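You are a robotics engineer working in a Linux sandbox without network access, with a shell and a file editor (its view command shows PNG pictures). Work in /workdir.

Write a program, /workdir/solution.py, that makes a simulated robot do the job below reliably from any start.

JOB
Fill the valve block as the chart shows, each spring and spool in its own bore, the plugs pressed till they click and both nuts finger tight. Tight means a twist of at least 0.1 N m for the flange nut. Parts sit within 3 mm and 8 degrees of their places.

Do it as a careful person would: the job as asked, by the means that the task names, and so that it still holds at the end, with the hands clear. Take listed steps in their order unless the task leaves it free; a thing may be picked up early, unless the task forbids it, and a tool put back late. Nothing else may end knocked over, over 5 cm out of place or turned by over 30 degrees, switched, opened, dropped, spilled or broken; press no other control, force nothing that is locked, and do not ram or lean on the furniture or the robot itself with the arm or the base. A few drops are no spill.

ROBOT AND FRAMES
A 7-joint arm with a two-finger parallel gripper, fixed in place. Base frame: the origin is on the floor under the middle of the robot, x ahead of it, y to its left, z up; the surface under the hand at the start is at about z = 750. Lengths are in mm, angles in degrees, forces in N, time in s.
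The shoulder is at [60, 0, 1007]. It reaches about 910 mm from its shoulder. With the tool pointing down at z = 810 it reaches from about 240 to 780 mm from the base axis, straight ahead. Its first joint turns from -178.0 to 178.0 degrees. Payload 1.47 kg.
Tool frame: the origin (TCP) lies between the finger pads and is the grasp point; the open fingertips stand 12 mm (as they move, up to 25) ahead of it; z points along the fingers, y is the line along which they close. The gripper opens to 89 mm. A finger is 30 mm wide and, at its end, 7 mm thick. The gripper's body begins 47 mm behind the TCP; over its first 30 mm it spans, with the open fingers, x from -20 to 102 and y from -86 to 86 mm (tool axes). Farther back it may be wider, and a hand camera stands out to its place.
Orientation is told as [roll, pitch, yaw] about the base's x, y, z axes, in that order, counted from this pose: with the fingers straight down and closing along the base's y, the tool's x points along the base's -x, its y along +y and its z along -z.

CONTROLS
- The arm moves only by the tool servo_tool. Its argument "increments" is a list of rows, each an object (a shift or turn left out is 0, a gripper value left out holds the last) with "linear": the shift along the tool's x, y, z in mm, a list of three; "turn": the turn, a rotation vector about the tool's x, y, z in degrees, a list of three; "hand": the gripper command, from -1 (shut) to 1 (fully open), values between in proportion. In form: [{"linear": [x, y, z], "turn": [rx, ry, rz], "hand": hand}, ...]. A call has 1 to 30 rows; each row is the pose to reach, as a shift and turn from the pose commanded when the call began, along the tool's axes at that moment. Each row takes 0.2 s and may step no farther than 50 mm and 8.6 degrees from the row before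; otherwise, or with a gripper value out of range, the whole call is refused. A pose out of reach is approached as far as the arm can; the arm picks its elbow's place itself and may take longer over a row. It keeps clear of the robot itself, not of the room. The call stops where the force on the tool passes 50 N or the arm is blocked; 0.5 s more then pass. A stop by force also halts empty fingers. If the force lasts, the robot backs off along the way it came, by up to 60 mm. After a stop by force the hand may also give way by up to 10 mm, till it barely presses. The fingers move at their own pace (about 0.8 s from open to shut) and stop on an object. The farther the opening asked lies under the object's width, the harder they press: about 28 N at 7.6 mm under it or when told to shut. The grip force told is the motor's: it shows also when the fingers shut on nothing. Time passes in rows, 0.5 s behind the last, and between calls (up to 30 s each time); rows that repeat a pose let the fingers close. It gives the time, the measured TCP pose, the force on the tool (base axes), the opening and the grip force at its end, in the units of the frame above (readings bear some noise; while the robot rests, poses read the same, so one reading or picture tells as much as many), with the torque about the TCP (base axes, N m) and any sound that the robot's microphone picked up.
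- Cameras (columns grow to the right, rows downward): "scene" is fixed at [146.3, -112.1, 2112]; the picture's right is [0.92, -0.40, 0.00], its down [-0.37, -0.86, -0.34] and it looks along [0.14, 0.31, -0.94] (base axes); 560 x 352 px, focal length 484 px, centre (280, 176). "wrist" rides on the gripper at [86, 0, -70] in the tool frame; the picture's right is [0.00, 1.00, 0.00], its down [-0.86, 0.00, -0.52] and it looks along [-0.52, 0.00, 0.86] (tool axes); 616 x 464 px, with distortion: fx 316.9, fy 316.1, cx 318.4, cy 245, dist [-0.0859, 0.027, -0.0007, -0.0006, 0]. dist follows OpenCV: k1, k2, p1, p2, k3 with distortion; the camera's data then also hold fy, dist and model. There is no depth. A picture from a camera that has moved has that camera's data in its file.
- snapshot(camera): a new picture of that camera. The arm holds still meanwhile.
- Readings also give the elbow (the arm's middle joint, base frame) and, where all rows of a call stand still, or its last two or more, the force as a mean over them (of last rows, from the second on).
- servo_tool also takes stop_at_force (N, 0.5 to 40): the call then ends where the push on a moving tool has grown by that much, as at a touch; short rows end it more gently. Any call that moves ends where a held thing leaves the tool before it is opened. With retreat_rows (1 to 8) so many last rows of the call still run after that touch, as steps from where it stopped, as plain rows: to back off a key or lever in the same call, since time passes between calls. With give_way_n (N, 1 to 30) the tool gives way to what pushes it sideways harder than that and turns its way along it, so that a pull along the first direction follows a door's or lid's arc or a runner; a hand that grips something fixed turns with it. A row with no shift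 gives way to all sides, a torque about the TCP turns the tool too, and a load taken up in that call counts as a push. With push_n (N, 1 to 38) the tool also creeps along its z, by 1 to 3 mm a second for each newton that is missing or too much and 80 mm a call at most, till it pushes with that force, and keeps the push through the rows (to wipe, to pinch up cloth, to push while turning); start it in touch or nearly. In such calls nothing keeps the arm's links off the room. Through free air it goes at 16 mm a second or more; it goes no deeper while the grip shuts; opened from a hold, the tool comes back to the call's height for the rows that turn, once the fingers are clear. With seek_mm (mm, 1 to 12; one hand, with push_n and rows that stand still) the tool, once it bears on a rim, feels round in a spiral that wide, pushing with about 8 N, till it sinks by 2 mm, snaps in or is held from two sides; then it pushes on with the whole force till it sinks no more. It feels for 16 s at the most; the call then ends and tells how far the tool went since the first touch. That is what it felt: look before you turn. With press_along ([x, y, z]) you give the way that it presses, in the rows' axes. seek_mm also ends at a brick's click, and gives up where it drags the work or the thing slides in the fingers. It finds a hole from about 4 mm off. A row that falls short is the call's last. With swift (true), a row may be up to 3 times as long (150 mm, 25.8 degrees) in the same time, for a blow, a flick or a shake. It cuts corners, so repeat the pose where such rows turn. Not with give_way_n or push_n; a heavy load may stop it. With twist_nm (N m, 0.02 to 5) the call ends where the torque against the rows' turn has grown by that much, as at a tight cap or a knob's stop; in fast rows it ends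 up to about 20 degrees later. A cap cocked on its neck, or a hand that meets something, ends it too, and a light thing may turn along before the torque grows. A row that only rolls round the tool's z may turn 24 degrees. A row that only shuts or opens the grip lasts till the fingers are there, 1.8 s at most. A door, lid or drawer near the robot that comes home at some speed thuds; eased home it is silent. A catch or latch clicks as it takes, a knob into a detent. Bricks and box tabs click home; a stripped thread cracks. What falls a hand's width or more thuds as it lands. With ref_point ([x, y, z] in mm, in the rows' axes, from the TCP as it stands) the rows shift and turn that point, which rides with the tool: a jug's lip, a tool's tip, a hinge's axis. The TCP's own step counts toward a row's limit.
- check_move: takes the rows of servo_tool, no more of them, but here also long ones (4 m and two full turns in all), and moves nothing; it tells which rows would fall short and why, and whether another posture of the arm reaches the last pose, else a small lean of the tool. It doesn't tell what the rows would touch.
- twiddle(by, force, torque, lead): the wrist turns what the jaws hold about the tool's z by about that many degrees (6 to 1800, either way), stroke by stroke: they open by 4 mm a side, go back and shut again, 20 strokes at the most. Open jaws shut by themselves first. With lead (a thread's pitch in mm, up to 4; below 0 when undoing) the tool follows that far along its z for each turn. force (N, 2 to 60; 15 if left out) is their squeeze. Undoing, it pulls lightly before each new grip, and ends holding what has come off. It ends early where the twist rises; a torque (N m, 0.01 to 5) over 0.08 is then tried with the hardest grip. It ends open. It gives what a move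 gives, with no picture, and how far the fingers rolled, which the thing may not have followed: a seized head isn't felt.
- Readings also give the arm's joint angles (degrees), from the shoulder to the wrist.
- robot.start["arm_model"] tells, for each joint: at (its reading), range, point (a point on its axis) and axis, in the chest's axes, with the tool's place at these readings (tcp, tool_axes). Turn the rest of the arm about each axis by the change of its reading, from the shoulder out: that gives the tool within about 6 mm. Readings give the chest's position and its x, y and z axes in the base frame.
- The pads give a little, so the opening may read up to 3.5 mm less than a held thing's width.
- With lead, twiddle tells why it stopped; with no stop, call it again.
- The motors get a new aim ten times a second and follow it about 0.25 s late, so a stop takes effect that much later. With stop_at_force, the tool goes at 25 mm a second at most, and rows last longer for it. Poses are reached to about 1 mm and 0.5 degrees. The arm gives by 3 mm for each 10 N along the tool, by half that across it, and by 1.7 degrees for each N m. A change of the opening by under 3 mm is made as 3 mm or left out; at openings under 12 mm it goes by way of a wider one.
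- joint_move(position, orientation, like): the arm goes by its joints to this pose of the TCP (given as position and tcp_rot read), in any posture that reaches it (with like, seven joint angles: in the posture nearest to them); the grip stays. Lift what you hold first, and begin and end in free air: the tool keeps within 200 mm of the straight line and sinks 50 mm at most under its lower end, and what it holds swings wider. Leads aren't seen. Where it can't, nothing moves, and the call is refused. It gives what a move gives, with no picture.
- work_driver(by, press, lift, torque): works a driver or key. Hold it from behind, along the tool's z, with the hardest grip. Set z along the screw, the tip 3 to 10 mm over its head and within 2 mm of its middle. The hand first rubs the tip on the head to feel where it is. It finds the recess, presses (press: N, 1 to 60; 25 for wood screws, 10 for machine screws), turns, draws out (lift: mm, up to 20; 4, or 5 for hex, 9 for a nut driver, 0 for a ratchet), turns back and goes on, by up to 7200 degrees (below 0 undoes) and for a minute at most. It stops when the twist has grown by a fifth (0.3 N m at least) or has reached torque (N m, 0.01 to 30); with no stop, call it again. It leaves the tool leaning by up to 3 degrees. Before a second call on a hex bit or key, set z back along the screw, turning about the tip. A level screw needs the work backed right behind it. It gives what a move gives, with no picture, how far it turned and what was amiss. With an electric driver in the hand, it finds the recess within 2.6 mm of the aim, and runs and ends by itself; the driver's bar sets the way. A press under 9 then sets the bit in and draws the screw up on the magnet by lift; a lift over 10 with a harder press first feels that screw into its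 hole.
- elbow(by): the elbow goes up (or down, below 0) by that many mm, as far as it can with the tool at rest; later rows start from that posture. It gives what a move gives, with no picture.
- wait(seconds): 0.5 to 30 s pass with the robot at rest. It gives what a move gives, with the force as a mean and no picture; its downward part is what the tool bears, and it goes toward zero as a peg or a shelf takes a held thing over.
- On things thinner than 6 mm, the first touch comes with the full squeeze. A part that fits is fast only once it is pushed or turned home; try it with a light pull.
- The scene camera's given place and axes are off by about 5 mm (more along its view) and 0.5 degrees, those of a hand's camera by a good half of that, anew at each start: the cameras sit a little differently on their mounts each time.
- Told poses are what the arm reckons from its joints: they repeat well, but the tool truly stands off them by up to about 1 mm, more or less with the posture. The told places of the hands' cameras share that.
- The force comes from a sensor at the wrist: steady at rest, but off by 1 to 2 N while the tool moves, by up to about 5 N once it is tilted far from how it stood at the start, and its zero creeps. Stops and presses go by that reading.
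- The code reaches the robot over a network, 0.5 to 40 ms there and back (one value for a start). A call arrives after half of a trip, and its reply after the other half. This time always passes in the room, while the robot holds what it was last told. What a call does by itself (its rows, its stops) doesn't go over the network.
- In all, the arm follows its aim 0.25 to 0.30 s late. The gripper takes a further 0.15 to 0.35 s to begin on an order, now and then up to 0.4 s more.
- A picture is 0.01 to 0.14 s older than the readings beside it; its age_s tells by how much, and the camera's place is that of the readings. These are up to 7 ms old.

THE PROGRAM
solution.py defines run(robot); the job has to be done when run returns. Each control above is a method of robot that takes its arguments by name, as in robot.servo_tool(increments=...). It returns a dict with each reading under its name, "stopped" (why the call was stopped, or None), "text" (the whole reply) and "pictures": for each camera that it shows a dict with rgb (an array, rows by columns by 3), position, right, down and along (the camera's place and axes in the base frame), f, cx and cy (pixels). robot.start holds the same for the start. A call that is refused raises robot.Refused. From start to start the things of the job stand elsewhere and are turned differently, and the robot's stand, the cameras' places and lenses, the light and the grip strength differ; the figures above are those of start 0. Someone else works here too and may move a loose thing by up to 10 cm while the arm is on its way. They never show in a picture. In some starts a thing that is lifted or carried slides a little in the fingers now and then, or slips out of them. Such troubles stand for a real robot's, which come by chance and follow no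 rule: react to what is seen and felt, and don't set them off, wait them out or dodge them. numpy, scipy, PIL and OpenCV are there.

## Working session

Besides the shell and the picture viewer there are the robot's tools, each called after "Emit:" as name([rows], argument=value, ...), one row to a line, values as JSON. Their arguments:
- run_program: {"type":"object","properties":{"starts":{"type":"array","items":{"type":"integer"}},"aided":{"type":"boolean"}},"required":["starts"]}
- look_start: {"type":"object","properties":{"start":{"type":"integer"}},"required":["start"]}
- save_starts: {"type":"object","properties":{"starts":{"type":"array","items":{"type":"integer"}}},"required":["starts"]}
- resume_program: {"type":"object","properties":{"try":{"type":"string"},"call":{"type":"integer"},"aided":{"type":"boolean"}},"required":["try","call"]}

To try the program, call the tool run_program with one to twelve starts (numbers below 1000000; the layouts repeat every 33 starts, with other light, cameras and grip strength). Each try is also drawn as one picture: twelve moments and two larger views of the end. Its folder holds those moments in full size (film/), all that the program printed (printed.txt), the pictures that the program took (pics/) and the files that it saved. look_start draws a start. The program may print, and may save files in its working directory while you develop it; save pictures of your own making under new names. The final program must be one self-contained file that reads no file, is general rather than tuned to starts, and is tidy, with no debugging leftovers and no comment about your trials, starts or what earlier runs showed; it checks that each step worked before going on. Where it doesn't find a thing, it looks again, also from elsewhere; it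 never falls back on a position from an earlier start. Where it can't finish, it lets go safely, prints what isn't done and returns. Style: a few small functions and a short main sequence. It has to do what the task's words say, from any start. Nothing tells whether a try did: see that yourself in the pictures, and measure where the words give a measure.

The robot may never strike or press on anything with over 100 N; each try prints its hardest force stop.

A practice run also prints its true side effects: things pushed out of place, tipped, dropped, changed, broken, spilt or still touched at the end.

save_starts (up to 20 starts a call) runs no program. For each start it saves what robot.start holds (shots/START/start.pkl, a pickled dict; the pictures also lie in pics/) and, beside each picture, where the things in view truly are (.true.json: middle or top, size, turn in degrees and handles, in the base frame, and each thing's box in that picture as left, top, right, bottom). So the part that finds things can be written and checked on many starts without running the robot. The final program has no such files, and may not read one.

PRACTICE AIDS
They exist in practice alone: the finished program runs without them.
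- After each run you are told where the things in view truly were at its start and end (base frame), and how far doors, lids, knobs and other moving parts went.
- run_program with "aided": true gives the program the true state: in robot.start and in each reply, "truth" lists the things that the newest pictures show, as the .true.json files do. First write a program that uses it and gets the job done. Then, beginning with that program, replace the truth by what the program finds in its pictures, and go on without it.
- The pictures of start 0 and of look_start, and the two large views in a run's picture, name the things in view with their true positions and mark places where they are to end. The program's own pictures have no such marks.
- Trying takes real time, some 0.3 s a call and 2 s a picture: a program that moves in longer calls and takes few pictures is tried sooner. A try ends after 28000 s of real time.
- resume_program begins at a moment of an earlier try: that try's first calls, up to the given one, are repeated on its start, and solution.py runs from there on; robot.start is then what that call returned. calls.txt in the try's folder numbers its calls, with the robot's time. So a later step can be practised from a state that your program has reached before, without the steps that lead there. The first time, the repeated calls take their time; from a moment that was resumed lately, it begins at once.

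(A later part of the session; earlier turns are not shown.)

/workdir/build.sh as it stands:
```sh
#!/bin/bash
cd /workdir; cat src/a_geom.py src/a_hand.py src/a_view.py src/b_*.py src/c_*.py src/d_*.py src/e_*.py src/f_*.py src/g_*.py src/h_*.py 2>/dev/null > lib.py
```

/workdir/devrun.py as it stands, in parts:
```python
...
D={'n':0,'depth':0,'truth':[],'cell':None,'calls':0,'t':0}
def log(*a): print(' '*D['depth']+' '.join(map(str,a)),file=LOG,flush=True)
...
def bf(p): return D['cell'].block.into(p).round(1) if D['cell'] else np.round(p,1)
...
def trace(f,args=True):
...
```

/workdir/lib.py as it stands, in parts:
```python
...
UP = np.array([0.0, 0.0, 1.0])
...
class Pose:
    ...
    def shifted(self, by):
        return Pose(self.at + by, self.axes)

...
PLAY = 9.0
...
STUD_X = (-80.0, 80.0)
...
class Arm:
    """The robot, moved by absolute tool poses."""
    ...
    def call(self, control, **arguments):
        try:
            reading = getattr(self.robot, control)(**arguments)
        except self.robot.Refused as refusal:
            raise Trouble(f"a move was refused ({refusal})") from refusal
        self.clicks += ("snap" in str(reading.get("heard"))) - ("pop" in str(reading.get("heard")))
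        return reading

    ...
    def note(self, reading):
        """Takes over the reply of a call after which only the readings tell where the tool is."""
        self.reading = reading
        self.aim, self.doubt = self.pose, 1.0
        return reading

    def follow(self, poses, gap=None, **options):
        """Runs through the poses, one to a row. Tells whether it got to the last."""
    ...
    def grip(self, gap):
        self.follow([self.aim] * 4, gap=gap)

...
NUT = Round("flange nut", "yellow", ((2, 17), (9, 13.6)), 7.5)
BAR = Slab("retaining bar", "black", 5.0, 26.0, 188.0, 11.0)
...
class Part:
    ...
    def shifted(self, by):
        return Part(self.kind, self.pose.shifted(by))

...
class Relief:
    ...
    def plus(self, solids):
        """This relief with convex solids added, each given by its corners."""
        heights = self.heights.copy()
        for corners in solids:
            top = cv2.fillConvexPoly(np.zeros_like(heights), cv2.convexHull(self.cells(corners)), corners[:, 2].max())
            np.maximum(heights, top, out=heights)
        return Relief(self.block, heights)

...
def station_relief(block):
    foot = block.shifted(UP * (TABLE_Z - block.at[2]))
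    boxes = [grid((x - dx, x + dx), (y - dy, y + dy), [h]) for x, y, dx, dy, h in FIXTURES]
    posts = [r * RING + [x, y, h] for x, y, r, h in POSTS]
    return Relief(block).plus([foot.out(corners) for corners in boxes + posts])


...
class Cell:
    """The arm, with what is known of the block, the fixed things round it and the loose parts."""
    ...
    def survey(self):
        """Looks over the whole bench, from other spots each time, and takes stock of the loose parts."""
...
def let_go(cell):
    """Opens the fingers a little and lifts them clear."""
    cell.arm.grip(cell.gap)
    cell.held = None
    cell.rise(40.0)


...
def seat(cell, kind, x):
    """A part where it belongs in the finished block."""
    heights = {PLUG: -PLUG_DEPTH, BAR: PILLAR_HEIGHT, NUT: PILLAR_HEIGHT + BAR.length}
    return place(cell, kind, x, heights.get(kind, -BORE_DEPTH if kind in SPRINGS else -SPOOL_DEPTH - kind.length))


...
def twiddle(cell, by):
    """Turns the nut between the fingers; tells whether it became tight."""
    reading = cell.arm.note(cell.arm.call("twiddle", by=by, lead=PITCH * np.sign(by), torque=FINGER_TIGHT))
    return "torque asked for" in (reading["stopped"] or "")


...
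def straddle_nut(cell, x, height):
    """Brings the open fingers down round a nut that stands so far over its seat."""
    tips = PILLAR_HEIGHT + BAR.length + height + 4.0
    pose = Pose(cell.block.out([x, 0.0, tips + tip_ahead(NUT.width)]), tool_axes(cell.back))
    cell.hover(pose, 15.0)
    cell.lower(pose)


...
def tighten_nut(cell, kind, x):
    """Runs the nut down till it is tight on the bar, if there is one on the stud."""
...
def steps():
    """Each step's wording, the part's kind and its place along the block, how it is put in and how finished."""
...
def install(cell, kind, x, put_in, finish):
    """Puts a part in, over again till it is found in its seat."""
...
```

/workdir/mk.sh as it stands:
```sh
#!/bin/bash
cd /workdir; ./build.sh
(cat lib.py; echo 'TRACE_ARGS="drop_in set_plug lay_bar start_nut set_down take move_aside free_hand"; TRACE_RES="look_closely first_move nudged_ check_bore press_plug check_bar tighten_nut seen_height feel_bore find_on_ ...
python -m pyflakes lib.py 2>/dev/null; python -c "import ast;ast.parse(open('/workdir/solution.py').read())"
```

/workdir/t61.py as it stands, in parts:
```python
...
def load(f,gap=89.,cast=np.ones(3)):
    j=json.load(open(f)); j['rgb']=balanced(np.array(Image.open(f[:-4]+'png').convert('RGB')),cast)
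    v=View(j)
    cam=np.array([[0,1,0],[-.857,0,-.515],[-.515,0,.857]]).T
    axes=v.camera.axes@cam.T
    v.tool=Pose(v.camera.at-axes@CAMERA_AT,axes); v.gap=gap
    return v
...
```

Emit:
run_program(starts=[214,119,131,104], aided=true)

```text
start 214: the program ran to its end; ended at 897 s after 321 calls; force stops 0; side effects: none; picture: runs/052_start214/film.png
truly, at the start (base frame, mm): purple spring middle [322.0, 626.0, 761.0], turned -47.0 degrees; gold spool middle [192.0, 461.0, 771.0], turned 162.0 degrees; blue spring middle [426.0, 398.0, 763.0], turned -176.0 degrees; silver spool middle [394.0, 546.0, 759.0], turned -133.0 degrees; red spool middle [457.0, 558.0, 772.0], turned 5.0 degrees; green spring middle [371.0, 258.0, 762.0], turned -56.0 degrees; black spool middle [545.0, 488.0, 770.0], turned 137.0 degrees; retaining bar middle [601.0, 226.0, 764.0], turned -45.0 degrees; bore plug middle [304.0, 377.0, 760.0], turned 19.0 degrees; bore plug middle [719.0, 245.0, 760.0], turned 3.0 degrees; bore plug middle [664.0, 396.0, 760.0], turned -28.0 degrees; bore plug middle [402.0, 327.0, 760.0], turned 7.0 degrees; flange nut middle [581.0, 318.0, 755.0], turned -120.0 degrees; flange nut middle [350.0, 305.0, 755.0], turned 128.0 degrees; pinion pin middle [717.0, 18.0, 772.0], turned -45.0 degrees
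truly, at the end (base frame, mm): purple spring middle [322.0, 626.0, 761.0], turned -47.0 degrees; gold spool middle [192.0, 461.0, 771.0], turned 162.0 degrees; blue spring middle [426.0, 398.0, 763.0], turned -176.0 degrees; silver spool middle [394.0, 546.0, 759.0], turned -133.0 degrees; red spool middle [457.0, 558.0, 772.0], turned 5.0 degrees; green spring middle [371.0, 258.0, 762.0], turned -56.0 degrees; black spool middle [545.0, 488.0, 770.0], turned 137.0 degrees; retaining bar middle [495.0, 438.0, 849.0], turned 135.0 degrees; bore plug middle [304.0, 377.0, 760.0], turned 19.0 degrees; bore plug middle [719.0, 245.0, 760.0], turned 3.0 degrees; bore plug middle [664.0, 396.0, 760.0], turned -28.0 degrees; bore plug middle [402.0, 327.0, 760.0], turned 7.0 degrees; flange nut middle [552.0, 382.0, 857.0], turned -73.0 degrees; flange nut middle [438.0, 495.0, 857.0], turned 68.0 degrees; valve chart middle [639.0, 607.0, 908.0], turned -46.0 degrees
truly, parts that move: blue mailer right inner wall turns from 90 (shut) to 0 (open) degrees: 0 at the start, 0 to 0 on the way, 0 at the end
The valve block is filled, its plugs have clicked and both nuts are tight.

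start 119: the program ran to its end; ended at 993 s after 378 calls; force stops 0; side effects: none; picture: runs/052_start119/film.png
truly, at the start (base frame, mm): purple spring middle [630.0, 0.0, 761.0], turned 142.0 degrees; gold spool middle [415.0, 261.0, 771.0], turned -96.0 degrees; blue spring middle [415.0, 226.0, 763.0], turned 19.0 degrees; silver spool middle [689.0, 105.0, 769.0], turned -30.0 degrees; yellow spring middle [423.0, 397.0, 760.0], turned 34.0 degrees; red spool middle [471.0, 250.0, 772.0], turned 49.0 degrees; green spring middle [379.0, 284.0, 762.0], turned 69.0 degrees; black spool middle [492.0, 206.0, 770.0], turned -89.0 degrees; retaining bar middle [535.0, -65.0, 764.0], turned -90.0 degrees; bore plug middle [686.0, 267.0, 760.0], turned -86.0 degrees; bore plug middle [412.0, 164.0, 760.0], turned 175.0 degrees; bore plug middle [425.0, 36.0, 760.0], turned -171.0 degrees; bore plug middle [708.0, -153.0, 760.0], turned -97.0 degrees; flange nut middle [607.0, -41.0, 755.0], turned -41.0 degrees; flange nut middle [559.0, 196.0, 755.0], turned -4.0 degrees
truly, at the end (base frame, mm): purple spring middle [630.0, 0.0, 761.0], turned 142.0 degrees; gold spool middle [415.0, 261.0, 771.0], turned -96.0 degrees; blue spring middle [415.0, 226.0, 763.0], turned 19.0 degrees; silver spool middle [689.0, 105.0, 769.0], turned -30.0 degrees; yellow spring middle [423.0, 397.0, 760.0], turned 34.0 degrees; red spool middle [471.0, 250.0, 772.0], turned 49.0 degrees; green spring middle [379.0, 284.0, 762.0], turned 69.0 degrees; black spool middle [492.0, 206.0, 770.0], turned -89.0 degrees; retaining bar middle [609.0, 161.0, 849.0], turned 90.0 degrees; bore plug middle [686.0, 267.0, 760.0], turned -86.0 degrees; bore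 plug middle [412.0, 164.0, 760.0], turned 175.0 degrees; bore plug middle [425.0, 36.0, 760.0], turned -171.0 degrees; bore plug middle [708.0, -153.0, 760.0], turned -97.0 degrees; flange nut middle [610.0, 240.0, 857.0], turned 162.0 degrees; flange nut middle [610.0, 80.0, 857.0], turned -16.0 degrees; valve chart middle [830.0, 173.0, 908.0], turned -89.0 degrees
The valve block is filled, its plugs have clicked and both nuts are tight.

start 131: the program ran to its end; ended at 873 s after 318 calls; force stops 0; side effects: none; picture: runs/052_start131/film.png
truly, at the start (base frame, mm): purple spring middle [421.0, 519.0, 761.0], turned -154.0 degrees; gold spool middle [579.0, 269.0, 771.0], turned 96.0 degrees; blue spring middle [507.0, 322.0, 763.0], turned 21.0 degrees; silver spool middle [229.0, 442.0, 769.0], turned 15.0 degrees; yellow spring middle [428.0, 328.0, 760.0], turned 151.0 degrees; red spool middle [277.0, 490.0, 772.0], turned 85.0 degrees; green spring middle [513.0, 275.0, 762.0], turned -62.0 degrees; black spool middle [484.0, 225.0, 770.0], turned 172.0 degrees; retaining bar middle [707.0, 120.0, 764.0], turned -45.0 degrees; bore plug middle [527.0, 113.0, 760.0], turned -159.0 degrees; bore plug middle [519.0, 179.0, 760.0], turned -68.0 degrees; bore plug middle [653.0, -16.0, 760.0], turned -4.0 degrees; bore plug middle [625.0, 240.0, 760.0], turned 106.0 degrees; flange nut middle [460.0, 465.0, 755.0], turned 171.0 degrees; flange nut middle [584.0, 174.0, 755.0], turned 71.0 degrees
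truly, at the end (base frame, mm): purple spring middle [421.0, 519.0, 761.0], turned -154.0 degrees; gold spool middle [579.0, 269.0, 771.0], turned 96.0 degrees; blue spring middle [507.0, 322.0, 763.0], turned 21.0 degrees; silver spool middle [229.0, 442.0, 769.0], turned 15.0 degrees; yellow spring middle [428.0, 328.0, 760.0], turned 151.0 degrees; red spool middle [277.0, 490.0, 772.0], turned 85.0 degrees; green spring middle [513.0, 275.0, 762.0], turned -62.0 degrees; black spool middle [484.0, 225.0, 770.0], turned 172.0 degrees; retaining bar middle [601.0, 332.0, 849.0], turned -45.0 degrees; bore plug middle [527.0, 113.0, 760.0], turned -159.0 degrees; bore plug middle [519.0, 179.0, 760.0], turned -68.0 degrees; bore plug middle [653.0, -16.0, 760.0], turned -4.0 degrees; bore plug middle [625.0, 240.0, 760.0], turned 106.0 degrees; flange nut middle [544.0, 389.0, 857.0], turned -13.0 degrees; flange nut middle [658.0, 276.0, 857.0], turned 59.0 degrees; valve chart middle [777.0, 442.0, 908.0], turned -38.0 degrees
The valve block is filled, its plugs have clicked and both nuts are tight.

start 104: the program ran to its end; ended at 1351 s after 623 calls; force stops 1, the hardest at 50 N; side effects: none; picture: runs/052_start104/film.png
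truly, at the start (base frame, mm): purple spring middle [222.0, 503.0, 761.0], turned 141.0 degrees; gold spool middle [534.0, 325.0, 771.0], turned 150.0 degrees; blue spring middle [286.0, 403.0, 763.0], turned -46.0 degrees; silver spool middle [612.0, 277.0, 769.0], turned 36.0 degrees; yellow spring middle [498.0, 549.0, 760.0], turned -23.0 degrees; red spool middle [311.0, 384.0, 772.0], turned -49.0 degrees; green spring middle [422.0, 272.0, 762.0], turned -68.0 degrees; black spool middle [232.0, 554.0, 770.0], turned -150.0 degrees; retaining bar middle [707.0, 191.0, 764.0], turned -45.0 degrees; bore plug middle [514.0, 195.0, 760.0], turned 45.0 degrees; bore plug middle [730.0, 358.0, 760.0], turned -142.0 degrees; bore plug middle [752.0, 243.0, 760.0], turned -149.0 degrees; bore plug middle [719.0, 296.0, 760.0], turned 54.0 degrees; flange nut middle [480.0, 382.0, 755.0], turned 58.0 degrees; flange nut middle [834.0, 199.0, 755.0], turned 31.0 degrees; seal kit middle [226.0, 665.0, 759.0], turned 41.0 degrees
truly, at the end (base frame, mm): purple spring middle [222.0, 503.0, 761.0], turned 141.0 degrees; gold spool middle [534.0, 325.0, 771.0], turned 150.0 degrees; silver spool middle [612.0, 277.0, 769.0], turned 36.0 degrees; yellow spring middle [498.0, 549.0, 760.0], turned -23.0 degrees; green spring middle [422.0, 272.0, 762.0], turned -68.0 degrees; black spool middle [232.0, 554.0, 770.0], turned -150.0 degrees; retaining bar middle [602.0, 403.0, 849.0], turned 135.0 degrees; bore plug middle [514.0, 195.0, 760.0], turned 45.0 degrees; bore plug middle [730.0, 358.0, 760.0], turned -142.0 degrees; bore plug middle [495.0, 269.0, 760.0], turned -133.0 degrees; bore plug middle [686.0, 164.0, 760.0], turned 19.0 degrees; flange nut middle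 [544.0, 460.0, 857.0], turned 175.0 degrees; flange nut middle [658.0, 346.0, 857.0], turned 15.0 degrees; valve chart middle [815.0, 532.0, 908.0], turned -29.0 degrees
truly, parts that move: blue mailer right inner wall turns from 90 (shut) to 0 (open) degrees: 0 at the start, 0 to 0 on the way, 0 at the end; blue mailer right wall top turns from 90 (shut) to 0 (open) degrees: 0 at the start, 0 to 0 on the way, 0 at the end; blue mailer right back ear turns from 90 (shut) to 0 (open) degrees: 0 at the start, 0 to 0 on the way, 0 at the end; blue mailer right outer wall turns from 90 (shut) to 0 (open) degrees: -0 at the start, -0 to -0 on the way, -0 at the end; blue mailer right front ear turns from 90 (shut) to 0 (open) degrees: -0 at the start, -0 to -0 on the way, -0 at the end; blue mailer right lid wing turns from 90 (shut) to 0 (open) degrees: 0 at the start, 0 to 0 on the way, 0 at the end
Mishap: the retaining bar slipped out of the fingers.
Mishap: the fingers missed the retaining bar.
Mishap: the fingers missed the retaining bar.
The valve block is filled, its plugs have clicked and both nuts are tight.
```

```bash
cd /workdir && for s in 214 119 131 104; do echo "=== $s"; grep -E "seen_height|restart_nut|\. twiddle|first |in block|50 N|passed" runs/052_start$s/log.txt | grep -v "^ *look" | cut -c1-230 | head -48; done
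```

```text
=== 214
  in block: [('retaining', [0.5, 0.7], 846.0, 0)]
 seen_height -> 0.30
. twiddle {'by': 250, 'lead': 0.01} [-80.5   0.2  54.7] [0.1, 0.2, 0.2] [-0.03, 0.02, -0.02] gap 21.1  {'fingers rolled': 250.0, 'strokes': 3} 
first on: [-0.0, 0.0, 1006.9]
  in block: [('flange nu', [-80.8, 0.0], 858.0, 0)]
 seen_height -> 7.30
  . twiddle {'by': 720, 'lead': np.float64(1.25), 'torque': 0.2} [-80.7   0.2  51.5] [0.0, 0.2, 0.3] [-0.04, -0.01, -0.03] gap 21.1  {'fingers rolled': 720.0, 'strokes': 6} 
  . twiddle {'by': 720, 'lead': np.float64(1.25), 'torque': 0.2} [-80.5   0.3  47.9] [0.3, 0.0, -0.2] [0.0, 0.04, -0.03] gap 21.1  {'fingers rolled': 720.0, 'strokes': 6} 
  . twiddle {'by': 720, 'lead': np.float64(1.25), 'torque': 0.2} [-80.8   0.3  46.1] [0.2, 0.3, 0.0] [-0.06, 0.03, -0.04] gap 21.1 the twist at the wrist rose to the torque asked for {'fingers rolled': 523.0, 'strokes': 6} 
  in block: [('flange nu', [-80.8, 0.0], 851.0, 0)]
 seen_height -> 0.30
 . twiddle {'by': 1080, 'lead': np.float64(1.25), 'torque': 0.2} [79.5  0.3 50. ] [0.1, -0.3, 0.0] [0.03, 0.02, -0.04] gap 21.1  {'fingers rolled': 1070.0, 'strokes': 7} 
 . twiddle {'by': 720, 'lead': np.float64(1.25), 'torque': 0.2} [79.4 -0.4 48.2] [0.0, -0.1, -0.1] [0.0, 0.0, -0.04] gap 21.1  {'fingers rolled': 720.0, 'strokes': 5} 
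  in block: [('flange nu', [79.7, 0.6], 853.0, 0)]
 seen_height -> 1.60
 restart_nut( 1.60) call 251 t692
 restart_nut -> False
  . twiddle {'by': 720, 'lead': np.float64(1.25), 'torque': 0.2} [79.9 -0.3 45.4] [0.2, 0.0, 0.0] [-0.01, 0.03, -0.03] gap 21.1 the twist at the wrist rose to the torque asked for {'fingers rolled': 376.0, 'strokes': 5} 
  in block: [('flange nu', [79.7, 0.6], 851.0, 0)]
 seen_height -> 0.70
=== 119
  in block: [('retaining', [-0.5, 0.6], 846.0, 0)]
 seen_height -> 1.00
. twiddle {'by': 250, 'lead': 0.01} [-80.5   1.   55.6] [0.7, 0.1, 0.7] [-0.01, 0.1, -0.01] gap 21.3  {'fingers rolled': 250.0, 'strokes': 3} 
first on: [0.0, -0.0, 1006.9]
  in block: [('flange nu', [-79.5, 0.7], 858.0, 0)]
 seen_height -> 7.60
  . twiddle {'by': 720, 'lead': np.float64(1.25), 'torque': 0.2} [-79.7   0.4  50.8] [0.6, 0.1, 0.7] [-0.02, 0.1, -0.02] gap 23.4  {'fingers rolled': 720.0, 'strokes': 6} 
  . twiddle {'by': 720, 'lead': np.float64(1.25), 'torque': 0.2} [-79.8   0.6  48.1] [0.5, 0.1, 0.4] [-0.01, 0.07, -0.01] gap 22.4  {'fingers rolled': 720.0, 'strokes': 6} 
  . twiddle {'by': 720, 'lead': np.float64(1.25), 'torque': 0.2} [-79.6   0.4  45.9] [0.3, 0.2, 0.5] [-0.02, 0.03, 0.0] gap 21.3 the twist at the wrist rose to the torque asked for {'fingers rolled': 630.0, 'strokes': 6} 
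  in block: [('flange nu', [-79.5, 0.7], 851.0, 0)]
 seen_height -> 0.00
 . twiddle {'by': 1080, 'lead': np.float64(1.25), 'torque': 0.2} [80.2  0.3 50.4] [0.4, 0.7, 0.4] [-0.1, 0.06, 0.0] gap 22.8  {'fingers rolled': 1080.0, 'strokes': 7} 
 . twiddle {'by': 720, 'lead': np.float64(1.25), 'torque': 0.2} [80.6  0.2 48.5] [0.4, 0.2, 0.1] [-0.01, 0.07, 0.0] gap 22.8  {'fingers rolled': 720.0, 'strokes': 5} 
  in block: [('flange nu', [80.5, 0.5], 853.0, 0)]
 seen_height -> 1.60
 restart_nut( 1.60) call 309 t788
 restart_nut -> False
  . twiddle {'by': 720, 'lead': np.float64(1.25), 'torque': 0.2} [80.2  0.8 45.7] [0.0, 0.1, 0.2] [-0.01, 0.0, 0.0] gap 23.4 the twist at the wrist rose to the torque asked for {'fingers rolled': 387.0, 'strokes': 5} 
  in block: [('flange nu', [80.5, 0.5], 851.0, 0)]
 seen_height -> 0.30
=== 131
  in block: [('retaining', [-0.0, 0.8], 846.0, 0)]
 seen_height -> 0.00
. twiddle {'by': 250, 'lead': 0.01} [-80.    0.8  56. ] [-0.1, 0.1, 0.0] [0.0, -0.02, 0.0] gap 21.1  {'fingers rolled': 250.0, 'strokes': 3} 
first ion: [0.1, 0.2, 1007.1]
  in block: [('flange nu', [-80.6, 1.0], 859.0, 0)]
 seen_height -> 7.60
  . twiddle {'by': 720, 'lead': np.float64(1.25), 'torque': 0.2} [-80.5   0.8  49.1] [-0.4, 0.1, 0.0] [-0.01, -0.05, 0.01] gap 21.1  {'fingers rolled': 720.0, 'strokes': 6} 
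  . twiddle {'by': 720, 'lead': np.float64(1.25), 'torque': 0.2} [-80.5   0.5  46.5] [-0.3, 0.3, -0.1] [-0.04, -0.05, 0.0] gap 21.1  {'fingers rolled': 720.0, 'strokes': 6} 
  . twiddle {'by': 720, 'lead': np.float64(1.25), 'torque': 0.2} [-80.6   1.   43.4] [-0.2, 0.4, 0.0] [-0.06, -0.03, 0.0] gap 21.1 the twist at the wrist rose to the torque asked for {'fingers rolled': 659.0, 'strokes': 6} 
  in block: [('flange nu', [-80.6, 1.0], 851.0, 0)]
 seen_height -> 0.60
 . twiddle {'by': 1080, 'lead': np.float64(1.25), 'torque': 0.2} [79.5  0.8 48.6] [-0.1, 0.6, 0.0] [-0.09, -0.02, 0.0] gap 24.0  {'fingers rolled': 1070.0, 'strokes': 7} 
 . twiddle {'by': 720, 'lead': np.float64(1.25), 'torque': 0.2} [79.5  0.8 45.8] [0.0, 0.4, 0.1] [-0.06, -0.01, -0.01] gap 23.5  {'fingers rolled': 720.0, 'strokes': 5} 
  in block: [('flange nu', [79.9, 1.4], 853.0, 0)]
 seen_height -> 1.00
 restart_nut( 1.00) call 249 t680
 restart_nut -> False
  . twiddle {'by': 720, 'lead': np.float64(1.25), 'torque': 0.2} [79.2  0.3 45. ] [-0.2, 0.4, 0.1] [-0.04, -0.05, -0.01] gap 21.1 the twist at the wrist rose to the torque asked for {'fingers rolled': 319.0, 'strokes': 4} 
  in block: [('flange nu', [79.9, 1.4], 851.0, 0)]
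 seen_height -> 0.40
=== 104
  in block: []
 seen_height -> inf
  in block: []
 seen_height -> inf
   . servo_tool {} [149.1 -49.3 -50.4] [-0.2, 1.2, 0.9] [-0.16, -0.02, 0.0] gap 0.0 stopped in row 2: the force on the tool passed its limit at 50 N (the readings are from after the stop); the c  
  in block: []
 seen_height -> inf
  in block: [('retaining', [0.4, 0.3], 846.0, 0)]
 seen_height -> 0.00
. twiddle {'by': 250, 'lead': 0.01} [-81.3  -0.4  54.6] [0.4, 0.4, -0.1] [-0.06, 0.06, 0.02] gap 21.2  {'fingers rolled': 250.0, 'strokes': 3} 
first [1.0, 0.0, 0.0], [0.0, 1.0, 0.0], [0.0, 0.0, 1.0]]
stops so far: 1, the hardest at 50 N
  in block: [('flange nu', [-80.9, -0.5], 859.0, 0)]
 seen_height -> 7.40
  . twiddle {'by': 720, 'lead': np.float64(1.25), 'torque': 0.2} [-80.4   0.1  50.4] [0.5, 0.0, 0.3] [-0.01, 0.09, 0.02] gap 21.2  {'fingers rolled': 720.0, 'strokes': 6} 
  . twiddle {'by': 720, 'lead': np.float64(1.25), 'torque': 0.2} [-80.9   0.4  48. ] [0.1, 0.2, 0.0] [-0.03, 0.02, 0.01] gap 21.2  {'fingers rolled': 720.0, 'strokes': 6} 
  . twiddle {'by': 720, 'lead': np.float64(1.25), 'torque': 0.2} [-80.2  -0.1  45.1] [0.2, 0.2, 0.1] [-0.03, 0.04, 0.02] gap 21.2 the twist at the wrist rose to the torque asked for {'fingers rolled': 659.0, 'strokes': 6} 
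  in block: [('flange nu', [-80.9, -0.5], 851.0, 0)]
 seen_height -> 0.30
 . twiddle {'by': 1080, 'lead': np.float64(1.25), 'torque': 0.2} [78.4  0.2 49.4] [0.1, 0.7, 0.0] [-0.12, 0.02, 0.03] gap 22.3  {'fingers rolled': 1060.0, 'strokes': 7} 
 . twiddle {'by': 720, 'lead': np.float64(1.25), 'torque': 0.2} [79.4 -0.8 47.2] [0.1, 0.4, -0.2] [-0.08, 0.02, 0.02] gap 21.2  {'fingers rolled': 720.0, 'strokes': 5} 
  in block: [('flange nu', [80.3, -0.3], 853.0, 0)]
 seen_height -> 1.70
 restart_nut( 1.70) call 554 t1146
 restart_nut -> False
  . twiddle {'by': 720, 'lead': np.float64(1.25), 'torque': 0.2} [79.5 -0.1 45.7] [0.3, 0.3, -0.2] [-0.06, 0.06, 0.01] gap 20.3 the twist at the wrist rose to the torque asked for {'fingers rolled': 387.0, 'strokes': 5} 
  in block: [('flange nu', [80.3, -0.3], 851.0, 0)]
 seen_height -> 0.00
```

```bash
cd /workdir && n=$(grep -n "passed its limit" runs/052_start104/log.txt | cut -d: -f1); s=$(grep -n "lay_bar(" runs/052_start104/log.txt | head -1 | cut -d: -f1); sed -n "$s,$((n+25))p" runs/052_start104/log.txt | grep -vE "^ +<|^ *look [0-9]+  j" | cut -c1-220
```

```text
lay_bar( retaining bar 0.00) call 70 t91
 look_closely -> <retaining bar [224.8 -74.5 -69.5] ax1.00 s0.97 err[0.5 0.3 0. ]t0>
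 first_move -> <move c0.7 lean 0/0 side 0/0 grip 0,-10 goal [ 0.   0.  23.5]>
 take( <retaining bar [224.8 -74.5 -69.5] ax1.00 s0.97 err[0.5 0.3 0. ]t0> <move c0.7 lean 0/0 side 0/0 grip 0,-10 goal [ 0.   0.  23.5]>) call 81 t107
  lower -> -0.15
 . servo_tool {} [146.  -38.8  26.4] [-0.3, -0.3, 0.2] [0.05, -0.03, 0.01] gap 0.0 stopped in row 11: the held thing left the tool; the commanded pose is now the measured one  
 TROUBLE the retaining bar slipped out of the fingers
free_hand() call 92 t124
  in block: []
 seen_height -> inf
check_bar -> False
lay_bar( retaining bar 0.00) call 103 t138
 survey [-2.19 -2.84  3.19  0.27  0.17 -0.21  1.73] [601.46 403.09 834.  ]
  . elbow {'by': 300} [-38.4   5.1 149.9] [0.1, 0.5, 0.0] [-0.08, 0.01, 0.01] gap 88.7  {'out of reach, approached as far as the arm can': 'row 1'} [33.2, 49.6, 16.8, 42.2, -12.9, 89.2, -82.2]
  . elbow {'by': 300} [205.3 -40.6  64.2] [0.3, 0.3, 0.1] [-0.05, 0.04, 0.01] gap 34.5  {'out of reach, approached as far as the arm can': 'row 1'} [31.3, 57.7, -29.6, 45.2, 25.0, 81.7, 48.8]
 look_closely -> <retaining bar [168.1 -46.1 -74.8] ax1.00 s0.81 err[1.6 1.5 0.7]t30>
 first_move -> None
 move_aside( <retaining bar [168.1 -46.1 -74.8] ax1.00 s0.81 err[1.6 1.5 0.7]t30>) call 148 t192
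  first_move -> <move c2.2 lean 0/0 side 4/-0 grip 32,-1 goal [225.  -75.  -69.5]>
  take( <retaining bar [168.1 -46.1 -74.8] ax1.00 s0.81 err[1.6 1.5 0.7]t30> <move c2.2 lean 0/0 side 4/-0 grip 32,-1 goal [225.  -75.  -69.5]>) call 148 t192
   lower -> 0.15
   TROUBLE the fingers missed the retaining bar
  TROUBLE the fingers missed the retaining bar
 TROUBLE the fingers missed the retaining bar
free_hand() call 156 t208
  . elbow {'by': 300} [135.8 -48.6 -11.3] [0.2, 0.0, 0.3] [0.0, 0.04, 0.01] gap 34.8  {'out of reach, approached as far as the arm can': 'row 1'} [36.3, 48.3, -18.3, 72.0, 15.3, 62.1, 57.7]
  . elbow {'by': 300} [ 37.9  -5.5 150.1] [0.2, 0.2, 0.2] [-0.03, 0.03, 0.0] gap 34.8  {'out of reach, approached as far as the arm can': 'row 1'} [40.3, 50.8, -17.9, 40.2, 13.7, 90.5, 82.0]
  in block: []
 seen_height -> inf
check_bar -> False
lay_bar( retaining bar 0.00) call 169 t226
  . elbow {'by': 300} [205.6 -41.1  60.5] [0.0, 0.0, 0.0] [0.0, 0.01, 0.0] gap 34.8  {'out of reach, approached as far as the arm can': 'row 1'} [26.9, 55.9, -18.2, 46.4, 15.2, 79.7, 51.6]
 look_closely -> <retaining bar [168.3 -40.4 -76.5] ax1.00 s0.88 err[0.8 0.4 3. ]t10>
 first_move -> None
 move_aside( <retaining bar [168.3 -40.4 -76.5] ax1.00 s0.88 err[0.8 0.4 3. ]t10>) call 180 t241
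  first_move -> <move c2.3 lean 0/0 side 2/-0 grip 26,-3 goal [225.  -75.  -69.5]>
  take( <retaining bar [168.3 -40.4 -76.5] ax1.00 s0.88 err[0.8 0.4 3. ]t10> <move c2.3 lean 0/0 side 2/-0 grip 26,-3 goal [225.  -75.  -69.5]>) call 180 t241
   lower -> -0.35
   . servo_tool {} [149.1 -49.3 -50.4] [-0.2, 1.2, 0.9] [-0.16, -0.02, 0.0] gap 0.0 stopped in row 2: the force on the tool passed its limit at 50 N (the readings are from after the stop); the c  
   TROUBLE the fingers missed the retaining bar
  TROUBLE the fingers missed the retaining bar
 TROUBLE the fingers missed the retaining bar
free_hand() call 188 t256
  . elbow {'by': 300} [148.4 -49.9 -11.3] [0.1, 0.7, 0.5] [-0.1, 0.02, 0.01] gap 34.8  {'out of reach, approached as far as the arm can': 'row 1'} [25.7, 48.2, -3.5, 70.0, 2.1, 62.6, 64.4]
  in block: []
 seen_height -> inf
check_bar -> False
lay_bar( retaining bar 0.00) call 200 t272
  . elbow {'by': 300} [-38.    5.4 149.6] [0.4, 0.1, 0.2] [-0.02, 0.08, 0.02] gap 34.8  {'out of reach, approached as far as the arm can': 'row 1'} [31.8, 51.3, 21.2, 39.9, -16.3, 90.9, -81.3]
 look_closely -> None
 survey [-2.19 -2.84  3.19  0.27  0.17 -0.21  1.73] [601.46 403.09 834.  ]
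  . elbow {'by': 300} [130.3 -45.6  57.8] [0.0, 0.1, 0.3] [-0.03, 0.0, 0.02] gap 88.7  {'out of reach, approached as far as the arm can': 'row 1'} [13.9, 44.2, 17.7, 67.2, -13.1, 70.3, -110.5]
```

```bash
cd /workdir && grep -E "^ *(measure|survey)" runs/052_start214/log.txt; python - <<'E'
import pickle,numpy as np,glob
b,h=pickle.load(open('runs/052_start214/map.pkl','rb'))
print(b)
E
cat > chaos5.py <<E

# ---- resumed at 049_start214 call 582: the nut falls down its stud
restart_nut=trace(restart_nut);twiddle=trace(twiddle)
def _run(robot):
    r=robot.twiddle(by=1080,lead=1.25,torque=0.2);log(r['stopped'])
    arm=Arm(robot);arm.mount_error=np.array(MOUNT);arm.height_error=HERR;arm.note(r)
    cell=Cell.__new__(Cell);cell.arm=arm;cell.block=Pose(np.array(BAT),np.array(BAX));D['cell']=cell
    cell.fixed=station_relief(cell.block).plus(seat(cell,BAR,0.0).solids)
    cell.wanted=[NUT,NUT];cell.loose,cell.held,cell.move,cell.gap=[],None,None,NUT.width+PLAY
    cell.surveys,cell.mistaken,cell.caution=0,[],0
    let_go(cell)
    cell.survey()
    print(tighten_nut(cell,NUT,STUD_X[0]))
    cell.wanted.remove(NUT);cell.fixed=cell.fixed.plus(seat(cell,NUT,STUD_X[0]).solids)
    install(cell,*steps()[-1][1:])
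    print('done')
E
```

```text
survey [ 0.88 -0.12  0.96 -0.18  0.05  0.04  2.56] [495.2  437.88 834.  ]
measure [-0.04 -0.03  0.  ] -0.02 0.1821428571428214 [ 1.16 -0.82  1.06 -0.33 -0.02  0.02  2.64]
{'at': array([495.20470166, 437.87632115, 834.        ]), 'axes': array([[ 0.70787173,  0.706341  ,  0.        ],
       [-0.706341  ,  0.70787173,  0.        ],
       [ 0.        ,  0.        ,  1.        ]])}
```

```bash
cd /workdir && cat >> chaos5.py <<'E'
MOUNT=[1.16,-0.82,1.06,-0.33,-0.02,0.02,2.64];HERR=0.18
BAT=[495.16,437.88,834.0];BAX=[[0.70787173,0.706341,0],[-0.706341,0.70787173,0],[0,0,1.]]
E
./mk.sh chaos5.py
```

```text
(no output)
```

Emit:
resume_program(try="049_start214", call=582, aided=true)

```text
start 214: the program ran to its end; ended at 1705 s after 234 calls; force stops 0; side effects: none; picture: runs/053_start214/film.png
truly, at the start (base frame, mm): purple spring middle [322.0, 626.0, 761.0], turned -47.0 degrees; gold spool middle [192.0, 461.0, 771.0], turned 162.0 degrees; blue spring middle [426.0, 398.0, 763.0], turned -176.0 degrees; silver spool middle [394.0, 546.0, 759.0], turned -133.0 degrees; red spool middle [457.0, 558.0, 772.0], turned 5.0 degrees; green spring middle [371.0, 258.0, 762.0], turned -56.0 degrees; black spool middle [545.0, 488.0, 770.0], turned 137.0 degrees; retaining bar middle [601.0, 226.0, 764.0], turned -45.0 degrees; bore plug middle [304.0, 377.0, 760.0], turned 19.0 degrees; bore plug middle [719.0, 245.0, 760.0], turned 3.0 degrees; bore plug middle [664.0, 396.0, 760.0], turned -28.0 degrees; bore plug middle [402.0, 327.0, 760.0], turned 7.0 degrees; flange nut middle [581.0, 318.0, 755.0], turned -120.0 degrees; flange nut middle [350.0, 305.0, 755.0], turned 128.0 degrees;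 pinion pin middle [717.0, 18.0, 772.0], turned -45.0 degrees
truly, at the end (base frame, mm): retaining bar middle [495.0, 438.0, 849.0], turned 135.0 degrees; bore plug middle [482.0, 451.0, 836.0], turned 62.0 degrees; flange nut middle [438.0, 495.0, 857.0], turned 167.0 degrees; flange nut middle [552.0, 382.0, 857.0], turned 110.0 degrees; valve chart middle [639.0, 607.0, 908.0], turned -46.0 degrees; pinion pin middle [717.0, 18.0, 772.0], turned -45.0 degrees; planet pinion middle [866.0, 124.0, 760.0], turned -24.0 degrees; planet pinion middle [806.0, 64.0, 760.0], turned -38.0 degrees
truly, parts that move: blue mailer right inner wall turns from 90 (shut) to 0 (open) degrees: 0 at the start, 0 to 0 on the way, 0 at the end; blue mailer right wall top turns from 90 (shut) to 0 (open) degrees: 0 at the start, 0 to 0 on the way, 0 at the end; blue mailer right back ear turns from 90 (shut) to 0 (open) degrees: 0 at the start, 0 to 0 on the way, 0 at the end; blue mailer right outer wall turns from 90 (shut) to 0 (open) degrees: -0 at the start, -0 to -0 on the way, -0 at the end; blue mailer right lid wing turns from 90 (shut) to 0 (open) degrees: 0 at the start, 0 to 0 on the way, 0 at the end; blue mailer right front ear turns from 90 (shut) to 0 (open) degrees: -0 at the start, -0 to -0 on the way, -0 at the end
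True
done
```

```bash
cd /workdir && grep -vE "^ +<|^ *look [0-9]+  j|push_n': 30" runs/053_start214/log.txt | cut -c1-220 | head -70
```

```text
. twiddle {'by': 1080, 'lead': 1.25, 'torque': 0.2} [438.6 491.5 890.4] [0.2, -0.2, 0.1] [0.01, 0.04, -0.04] gap 0.0 the grip shut on nothing {'fingers rolled': 170.0, 'strokes': 2} 
the grip shut on nothing
survey [ 1.16 -0.82  1.06 -0.33 -0.02  0.02  2.64] [495.16 437.88 834.  ]
 . elbow {'by': 300} [-78.   -2.5  96.6] [-0.2, -0.2, 0.0] [0.02, -0.03, -0.05] gap 88.4  {'out of reach, approached as far as the arm can': 'row 1'} [36.6, 32.9, 21.8, 79.9, -12.4, 69.4, -10.3]
 find_on_block -> <flange nut [-80.6   0.1  23.1] ax1.00 s0.82 err[ 0.2 -0.1  0.6]t0>
  . elbow {'by': 300} [-75.5  -2.  103.2] [0.0, -0.2, 0.4] [0.01, 0.01, -0.04] gap 23.1  {'out of reach, approached as far as the arm can': 'row 1'} [69.4, 32.9, -23.9, 79.3, 13.5, 70.4, 111.9]
  in block: [('flange nu', [-80.8, 0.1], 851.0, 0)]
 seen_height -> 1.00
 lower -> 0.43
 restart_nut( 1.00) call 51 t1059
  . servo_tool {'stop_at_force': 6.0} [-80.5   0.3  50.2] [-0.4, -0.6, -0.2] [0.05, 0.01, -0.03] gap 13.2 stopped in row 7: the force on the tool changed by as much as was asked; the commanded pose now lies on the ro  
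 restart_nut -> False
 twiddle( 720) call 53 t1063
  . twiddle {'by': 720, 'lead': np.float64(1.25), 'torque': 0.2} [-81.3   0.4  47.5] [-0.1, -0.3, 0.3] [0.02, -0.02, -0.05] gap 21.1  {'fingers rolled': 720.0, 'strokes': 6} 
 twiddle -> False
 twiddle( 720) call 54 t1112
  . twiddle {'by': 720, 'lead': np.float64(1.25), 'torque': 0.2} [-80.5   0.5  45.3] [0.1, -0.3, 0.5] [0.02, 0.02, -0.05] gap 21.1  {'fingers rolled': 720.0, 'strokes': 6} 
 twiddle -> False
  in block: [('flange nu', [-80.8, 0.1], 851.0, 0)]
 seen_height -> 0.00
 lower -> -0.17
 restart_nut( 0.00) call 69 t1181
  . servo_tool {'stop_at_force': 6.0} [-80.5   0.3  45.9] [-0.5, 0.1, 0.2] [0.08, 0.0, -0.03] gap 12.9 stopped in row 5: the force on the tool changed by as much as was asked; the commanded pose now lies on the ro  
 restart_nut -> False
 twiddle( 720) call 71 t1184
  . twiddle {'by': 720, 'lead': np.float64(1.25), 'torque': 0.2} [-80.4   0.6  46. ] [-0.2, -0.7, 0.1] [0.08, -0.03, -0.05] gap 21.1 the twist at the wrist rose to the torque asked for {'fingers rolled': 10.0, 'strokes':
 twiddle -> True
  in block: [('flange nu', [-80.8, 0.1], 851.0, 0)]
 seen_height -> 0.00
 lower -> -0.17
 lower -> -3.67
 lower -> -3.67
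tighten_nut -> True
start_nut( flange nut 80.00) call 133 t1350
 look_closely -> <flange nut [  -8.5 -196.1  -78.5] ax1.00 s0.85 err[0.6 0.  0. ]t0>
 first_move -> <move c0.4 lean 0/0 side 90/90 grip 0,-2 goal [80.   0.  30.5]>
 take( <flange nut [  -8.5 -196.1  -78.5] ax1.00 s0.85 err[0.6 0.  0. ]t0> <move c0.4 lean 0/0 side 90/90 grip 0,-2 goal [80.   0.  30.5]>) call 141 t1360
  lower -> -0.37
  . servo_tool {'stop_at_force': 3.0} [79.6 -0.2 52.8] [-0.1, -0.2, 0.2] [0.04, 0.01, -0.06] gap 13.2 stopped in row 7: the force on the tool changed by as much as was asked; the commanded pose now lies on the ro  
 lower -> 3.60
 twiddle( 1080) call 154 t1384
  . twiddle {'by': 1080, 'lead': np.float64(1.25), 'torque': 0.2} [79.6  1.  49.7] [0.1, -0.6, 0.1] [0.07, 0.0, -0.05] gap 21.1  {'fingers rolled': 1080.0, 'strokes': 7} 
 twiddle -> False
  in block: [('flange nu', [79.7, 0.6], 855.0, 0)]
 seen_height -> 3.70
 lower -> 0.53
 twiddle( 720) call 169 t1462
  . twiddle {'by': 720, 'lead': np.float64(1.25), 'torque': 0.2} [79.8  0.7 48.4] [0.2, -0.9, -0.1] [0.12, 0.02, -0.06] gap 21.1  {'fingers rolled': 720.0, 'strokes': 5} 
 twiddle -> False
 twiddle( 720) call 170 t1503
  . twiddle {'by': 720, 'lead': np.float64(1.25), 'torque': 0.2} [79.1  0.3 47.1] [0.0, -0.8, -0.3] [0.09, -0.02, -0.06] gap 21.1 the twist at the wrist rose to the torque asked for {'fingers rolled': 376.0, 'strokes': 5
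 twiddle -> True
  . elbow {'by': 300} [78.9 -0.2 87.5] [0.0, -0.6, -0.1] [0.07, -0.02, -0.06] gap 21.1  {'out of reach, approached as far as the arm can': 'row 1'} [22.3, 33.4, 21.5, 80.7, -13.1, 67.9, -39.2]
  in block: [('flange nu', [79.7, 0.6], 851.0, 0)]
 seen_height -> 0.40
 lower -> -0.57
  . servo_tool {'stop_at_force': 3.0} [79.3 -0.8 42.5] [-0.5, -0.5, 0.7] [0.04, -0.05, -0.06] gap 22.8 stopped in row 7: the force on the tool changed by as much as was asked; the commanded pose now lies on the ro  
 lower -> -3.47
 lower -> -3.67
tighten_nut -> True
end 1704.9 596.7570559978485
```

```bash
cd /workdir && grep -E "push_n': 30" runs/053_start214/log.txt | python -c "
import sys,re
v=[eval(re.findall(r'\[[^\]]*,[^\]]*\]',l)[1])[2] for l in sys.stdin]
for i in range(0,len(v),30): print(v[i:i+30])"; for s in 214 119 131; do grep -A1 "restart_nut(" runs/052_start$s/log.txt | cut -c1-150; done; grep -E "twiddle \{" runs/053_start214/log.txt | cut -c150-
```

```text
[-0.09, -0.11, -0.08, 0.09, 0.11, 0.12, 0.1, 0.09, 0.06, 0.07, -0.1, -0.13, -0.14, 0.04, 0.1, 0.02, 0.08, 0.1, 0.09, 0.09, -0.1, -0.09, -0.09, -0.07, 0.12, 0.13, 0.11, 0.14, 0.13, 0.06]
[-0.1, -0.15, -0.04, 0.07, 0.04, 0.03, 0.07, 0.03, 0.06, 0.07, -0.14, -0.14, -0.11, 0.09, 0.1, 0.02, 0.05, 0.08, -0.01, 0.03, -0.07, -0.13, -0.2, 0.01, 0.08, 0.1, 0.1, 0.07, 0.03, 0.06]
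 restart_nut( 1.60) call 251 t692
  . servo_tool {'stop_at_force': 6.0} [79.5 -0.3 47. ] [-2.0, -0.3, 0.0] [-0.01, 0.07, -0.04] gap 13.2 stopped in row 6: the force on the tool changed
 restart_nut( 1.60) call 309 t788
  . servo_tool {'stop_at_force': 6.0} [80.6 -0.1 47.1] [-0.5, -0.8, 0.7] [-0.08, 0.04, 0.0] gap 14.7 stopped in row 5: the force on the tool changed b
 restart_nut( 1.00) call 249 t680
  . servo_tool {'stop_at_force': 6.0} [79.6 -0.2 46.4] [-2.0, 1.4, -0.1] [-0.01, 0.06, -0.02] gap 13.2 stopped in row 6: the force on the tool changed
rs rolled': 170.0, 'strokes': 2} 
d': 720.0, 'strokes': 6} 
: 720.0, 'strokes': 6} 
 wrist rose to the torque asked for {'fingers rolled': 10.0, 'strokes': 2} 
080.0, 'strokes': 7} 
720.0, 'strokes': 5} 
ist rose to the torque asked for {'fingers rolled': 376.0, 'strokes': 5} 
```

```bash
cd /workdir && cat > chaos6.py <<'E'

def _run(robot):
    r=robot.twiddle(by=1080,lead=1.25,torque=0.2);log(r['stopped'])
    arm=Arm(robot);arm.mount_error=np.array(MOUNT);arm.height_error=HERR;arm.note(r)
    cell=Cell.__new__(Cell);cell.arm=arm;cell.block=Pose(np.array(BAT),np.array(BAX));D['cell']=cell
    cell.fixed=station_relief(cell.block).plus(seat(cell,BAR,0.0).solids)
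    cell.wanted=[NUT,NUT];cell.loose,cell.held,cell.move,cell.gap=[],None,None,NUT.width+PLAY
    cell.surveys,cell.mistaken,cell.caution=0,[],0
    def nut(tag):
        r=arm.call('wait',seconds=0.5);s=arm.call('snapshot',camera='wrist')
        log(tag,bf(np.array(r['position'])),r['wrist_force'],r['wrist_torque'],r['finger_gap'],[(t['foot_top_z'],t['yaw'],t['tilt']) for t in s['truth'] if 'nut' in t['name'] and t['centre'][2]>800])
    let_go(cell)
    x=STUD_X[0]
    straddle_nut(cell,x,0.0);arm.grip(0.0);nut('gripped')
    a=arm.aim
    for h in range(1,13):
        arm.follow([a.shifted(UP*h)]*2);nut(f'up {h}')
        if abs(arm.reading['wrist_force'][2])>12: break
    arm.grip(cell.gap);nut('open')
    arm.note(arm.call('wait',seconds=0.5))
    for i in range(5):
        t=twiddle(cell,720);nut(f'twiddle {t}')
        if t: break
    twiddle(cell,-720);nut('undone')
    let_go(cell)
MOUNT=[1.16,-0.82,1.06,-0.33,-0.02,0.02,2.64];HERR=0.18
BAT=[495.16,437.88,834.0];BAX=[[0.70787173,0.706341,0],[-0.706341,0.70787173,0],[0,0,1.]]
E
./mk.sh chaos6.py
```

```text
(no output)
```

Emit:
resume_program(try="049_start214", call=582, aided=true)

```text
start 214: the program ran to its end; ended at 1193 s after 56 calls; force stops 0; side effects: none; picture: runs/054_start214/film.png
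truly, at the start (base frame, mm): purple spring middle [322.0, 626.0, 761.0], turned -47.0 degrees; gold spool middle [192.0, 461.0, 771.0], turned 162.0 degrees; blue spring middle [426.0, 398.0, 763.0], turned -176.0 degrees; silver spool middle [394.0, 546.0, 759.0], turned -133.0 degrees; red spool middle [457.0, 558.0, 772.0], turned 5.0 degrees; green spring middle [371.0, 258.0, 762.0], turned -56.0 degrees; black spool middle [545.0, 488.0, 770.0], turned 137.0 degrees; retaining bar middle [601.0, 226.0, 764.0], turned -45.0 degrees; bore plug middle [304.0, 377.0, 760.0], turned 19.0 degrees; bore plug middle [719.0, 245.0, 760.0], turned 3.0 degrees; bore plug middle [664.0, 396.0, 760.0], turned -28.0 degrees; bore plug middle [402.0, 327.0, 760.0], turned 7.0 degrees; flange nut middle [581.0, 318.0, 755.0], turned -120.0 degrees; flange nut middle [350.0, 305.0, 755.0], turned 128.0 degrees; pinion pin middle [717.0, 18.0, 772.0], turned -45.0 degrees
truly, at the end (base frame, mm): retaining bar middle [496.0, 438.0, 849.0], turned 135.0 degrees; bore plug middle [508.0, 426.0, 836.0], turned -70.0 degrees; bore plug middle [457.0, 477.0, 836.0], turned 124.0 degrees; bore plug middle [482.0, 451.0, 836.0], turned 62.0 degrees; bore plug middle [533.0, 400.0, 836.0], turned -82.0 degrees; flange nut middle [438.0, 495.0, 859.0], turned 176.0 degrees; flange nut middle [350.0, 305.0, 755.0], turned 128.0 degrees; valve chart middle [639.0, 607.0, 908.0], turned -46.0 degrees; seal kit middle [120.0, 700.0, 759.0], turned 41.0 degrees
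```

```bash
cd /workdir && cut -c1-250 runs/054_start214/log.txt
```

```text
. twiddle {'by': 1080, 'lead': 1.25, 'torque': 0.2} [438.6 491.5 890.4] [0.2, -0.2, 0.1] [0.01, 0.04, -0.04] gap 0.0 the grip shut on nothing {'fingers rolled': 170.0, 'strokes': 2} 
the grip shut on nothing
. elbow {'by': 300} [-77.5  -2.4  96.6] [-0.3, -0.2, 0.1] [0.01, -0.03, -0.05] gap 22.8  {'out of reach, approached as far as the arm can': 'row 1'} [36.5, 33.0, 21.8, 79.9, -12.4, 69.5, -10.3]
lower -> 0.13
gripped [-80.5   0.4  46.1] [0.1, 0.0, 0.3] [-0.02, 0.03, -0.05] 12.9 [([851.0, 862.0], -165.0, 0)]
up 1 [-80.5   0.7  48.8] [0.2, 0.0, 2.8] [0.03, -0.02, -0.06] 13.2 [([856.0, 867.0], -165.0, 0)]
up 2 [-80.5   0.7  48.8] [0.0, -0.1, 3.0] [0.03, -0.03, -0.04] 13.2 [([856.0, 867.0], -165.0, 0)]
up 3 [-80.5   0.7  48.8] [1.1, 2.5, 0.4] [0.04, -0.06, -0.05] 13.2 [([856.0, 867.0], -165.0, 0)]
up 4 [-80.5   0.7  48.8] [1.7, 3.2, -1.0] [0.07, -0.06, -0.03] 12.9 [([856.0, 867.0], -165.0, 0)]
up 5 [-80.5   0.7  48.8] [2.0, 3.7, -2.5] [0.12, -0.1, -0.03] 12.9 [([856.0, 867.0], -165.0, 0)]
up 6 [-80.5   0.7  48.8] [4.6, 6.0, -5.8] [0.15, -0.11, -0.03] 12.9 [([856.0, 867.0], -165.0, 0)]
up 7 [-80.5   0.6  48.8] [5.2, 6.5, -7.2] [0.23, -0.12, -0.04] 12.9 [([856.0, 867.0], -165.0, 0)]
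up 8 [-80.5   0.6  48.9] [5.8, 7.8, -9.9] [0.27, -0.17, -0.05] 12.9 [([856.0, 867.0], -165.0, 0)]
up 9 [-80.5   0.4  49. ] [6.7, 9.0, -12.6] [0.26, -0.18, -0.04] 12.9 [([856.0, 867.0], -165.0, 0)]
open [-80.2  -0.   49.7] [-0.2, -0.6, 0.0] [0.06, -0.03, -0.05] 22.4 [([856.0, 867.0], -165.0, 0)]
. twiddle {'by': 720, 'lead': np.float64(1.25), 'torque': 0.2} [-80.6  -0.2  47. ] [-0.2, -0.4, 0.4] [0.05, -0.03, -0.05] gap 21.1  {'fingers rolled': 720.0, 'strokes': 6} 
twiddle False [-80.6  -0.2  47. ] [0.0, -0.5, 0.3] [0.06, 0.0, -0.05] 21.1 [([854.0, 864.0], -166.0, 0)]
. twiddle {'by': 720, 'lead': np.float64(1.25), 'torque': 0.2} [-81.    0.7  44. ] [-0.1, -0.2, 0.3] [0.01, -0.02, -0.04] gap 21.1  {'fingers rolled': 720.0, 'strokes': 6} 
twiddle False [-80.9   0.6  44. ] [-0.2, -0.1, 0.3] [0.0, -0.02, -0.05] 21.1 [([851.0, 862.0], -166.0, 0)]
. twiddle {'by': 720, 'lead': np.float64(1.25), 'torque': 0.2} [-80.7   0.7  43.9] [0.1, -0.2, 0.1] [0.01, 0.01, -0.05] gap 21.1 the twist at the wrist rose to the torque asked for {'fingers rolled': 11.0, 'strokes': 2} 
twiddle True [-80.7   0.7  43.9] [0.0, -0.1, 0.0] [-0.01, 0.0, -0.04] 21.1 [([851.0, 862.0], 176.0, 0)]
. twiddle {'by': -720, 'lead': np.float64(-1.25), 'torque': 0.2} [-80.5   1.3  46.2] [-0.2, -0.5, 0.1] [0.05, -0.04, -0.05] gap 21.1  {'fingers rolled': -720.0, 'strokes': 5} 
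undone [-80.5   1.3  46.3] [-0.1, -0.5, 0.0] [0.05, -0.02, -0.05] 21.1 [([854.0, 864.0], 176.0, 0)]
end 1192.7 170.69519233703613
```

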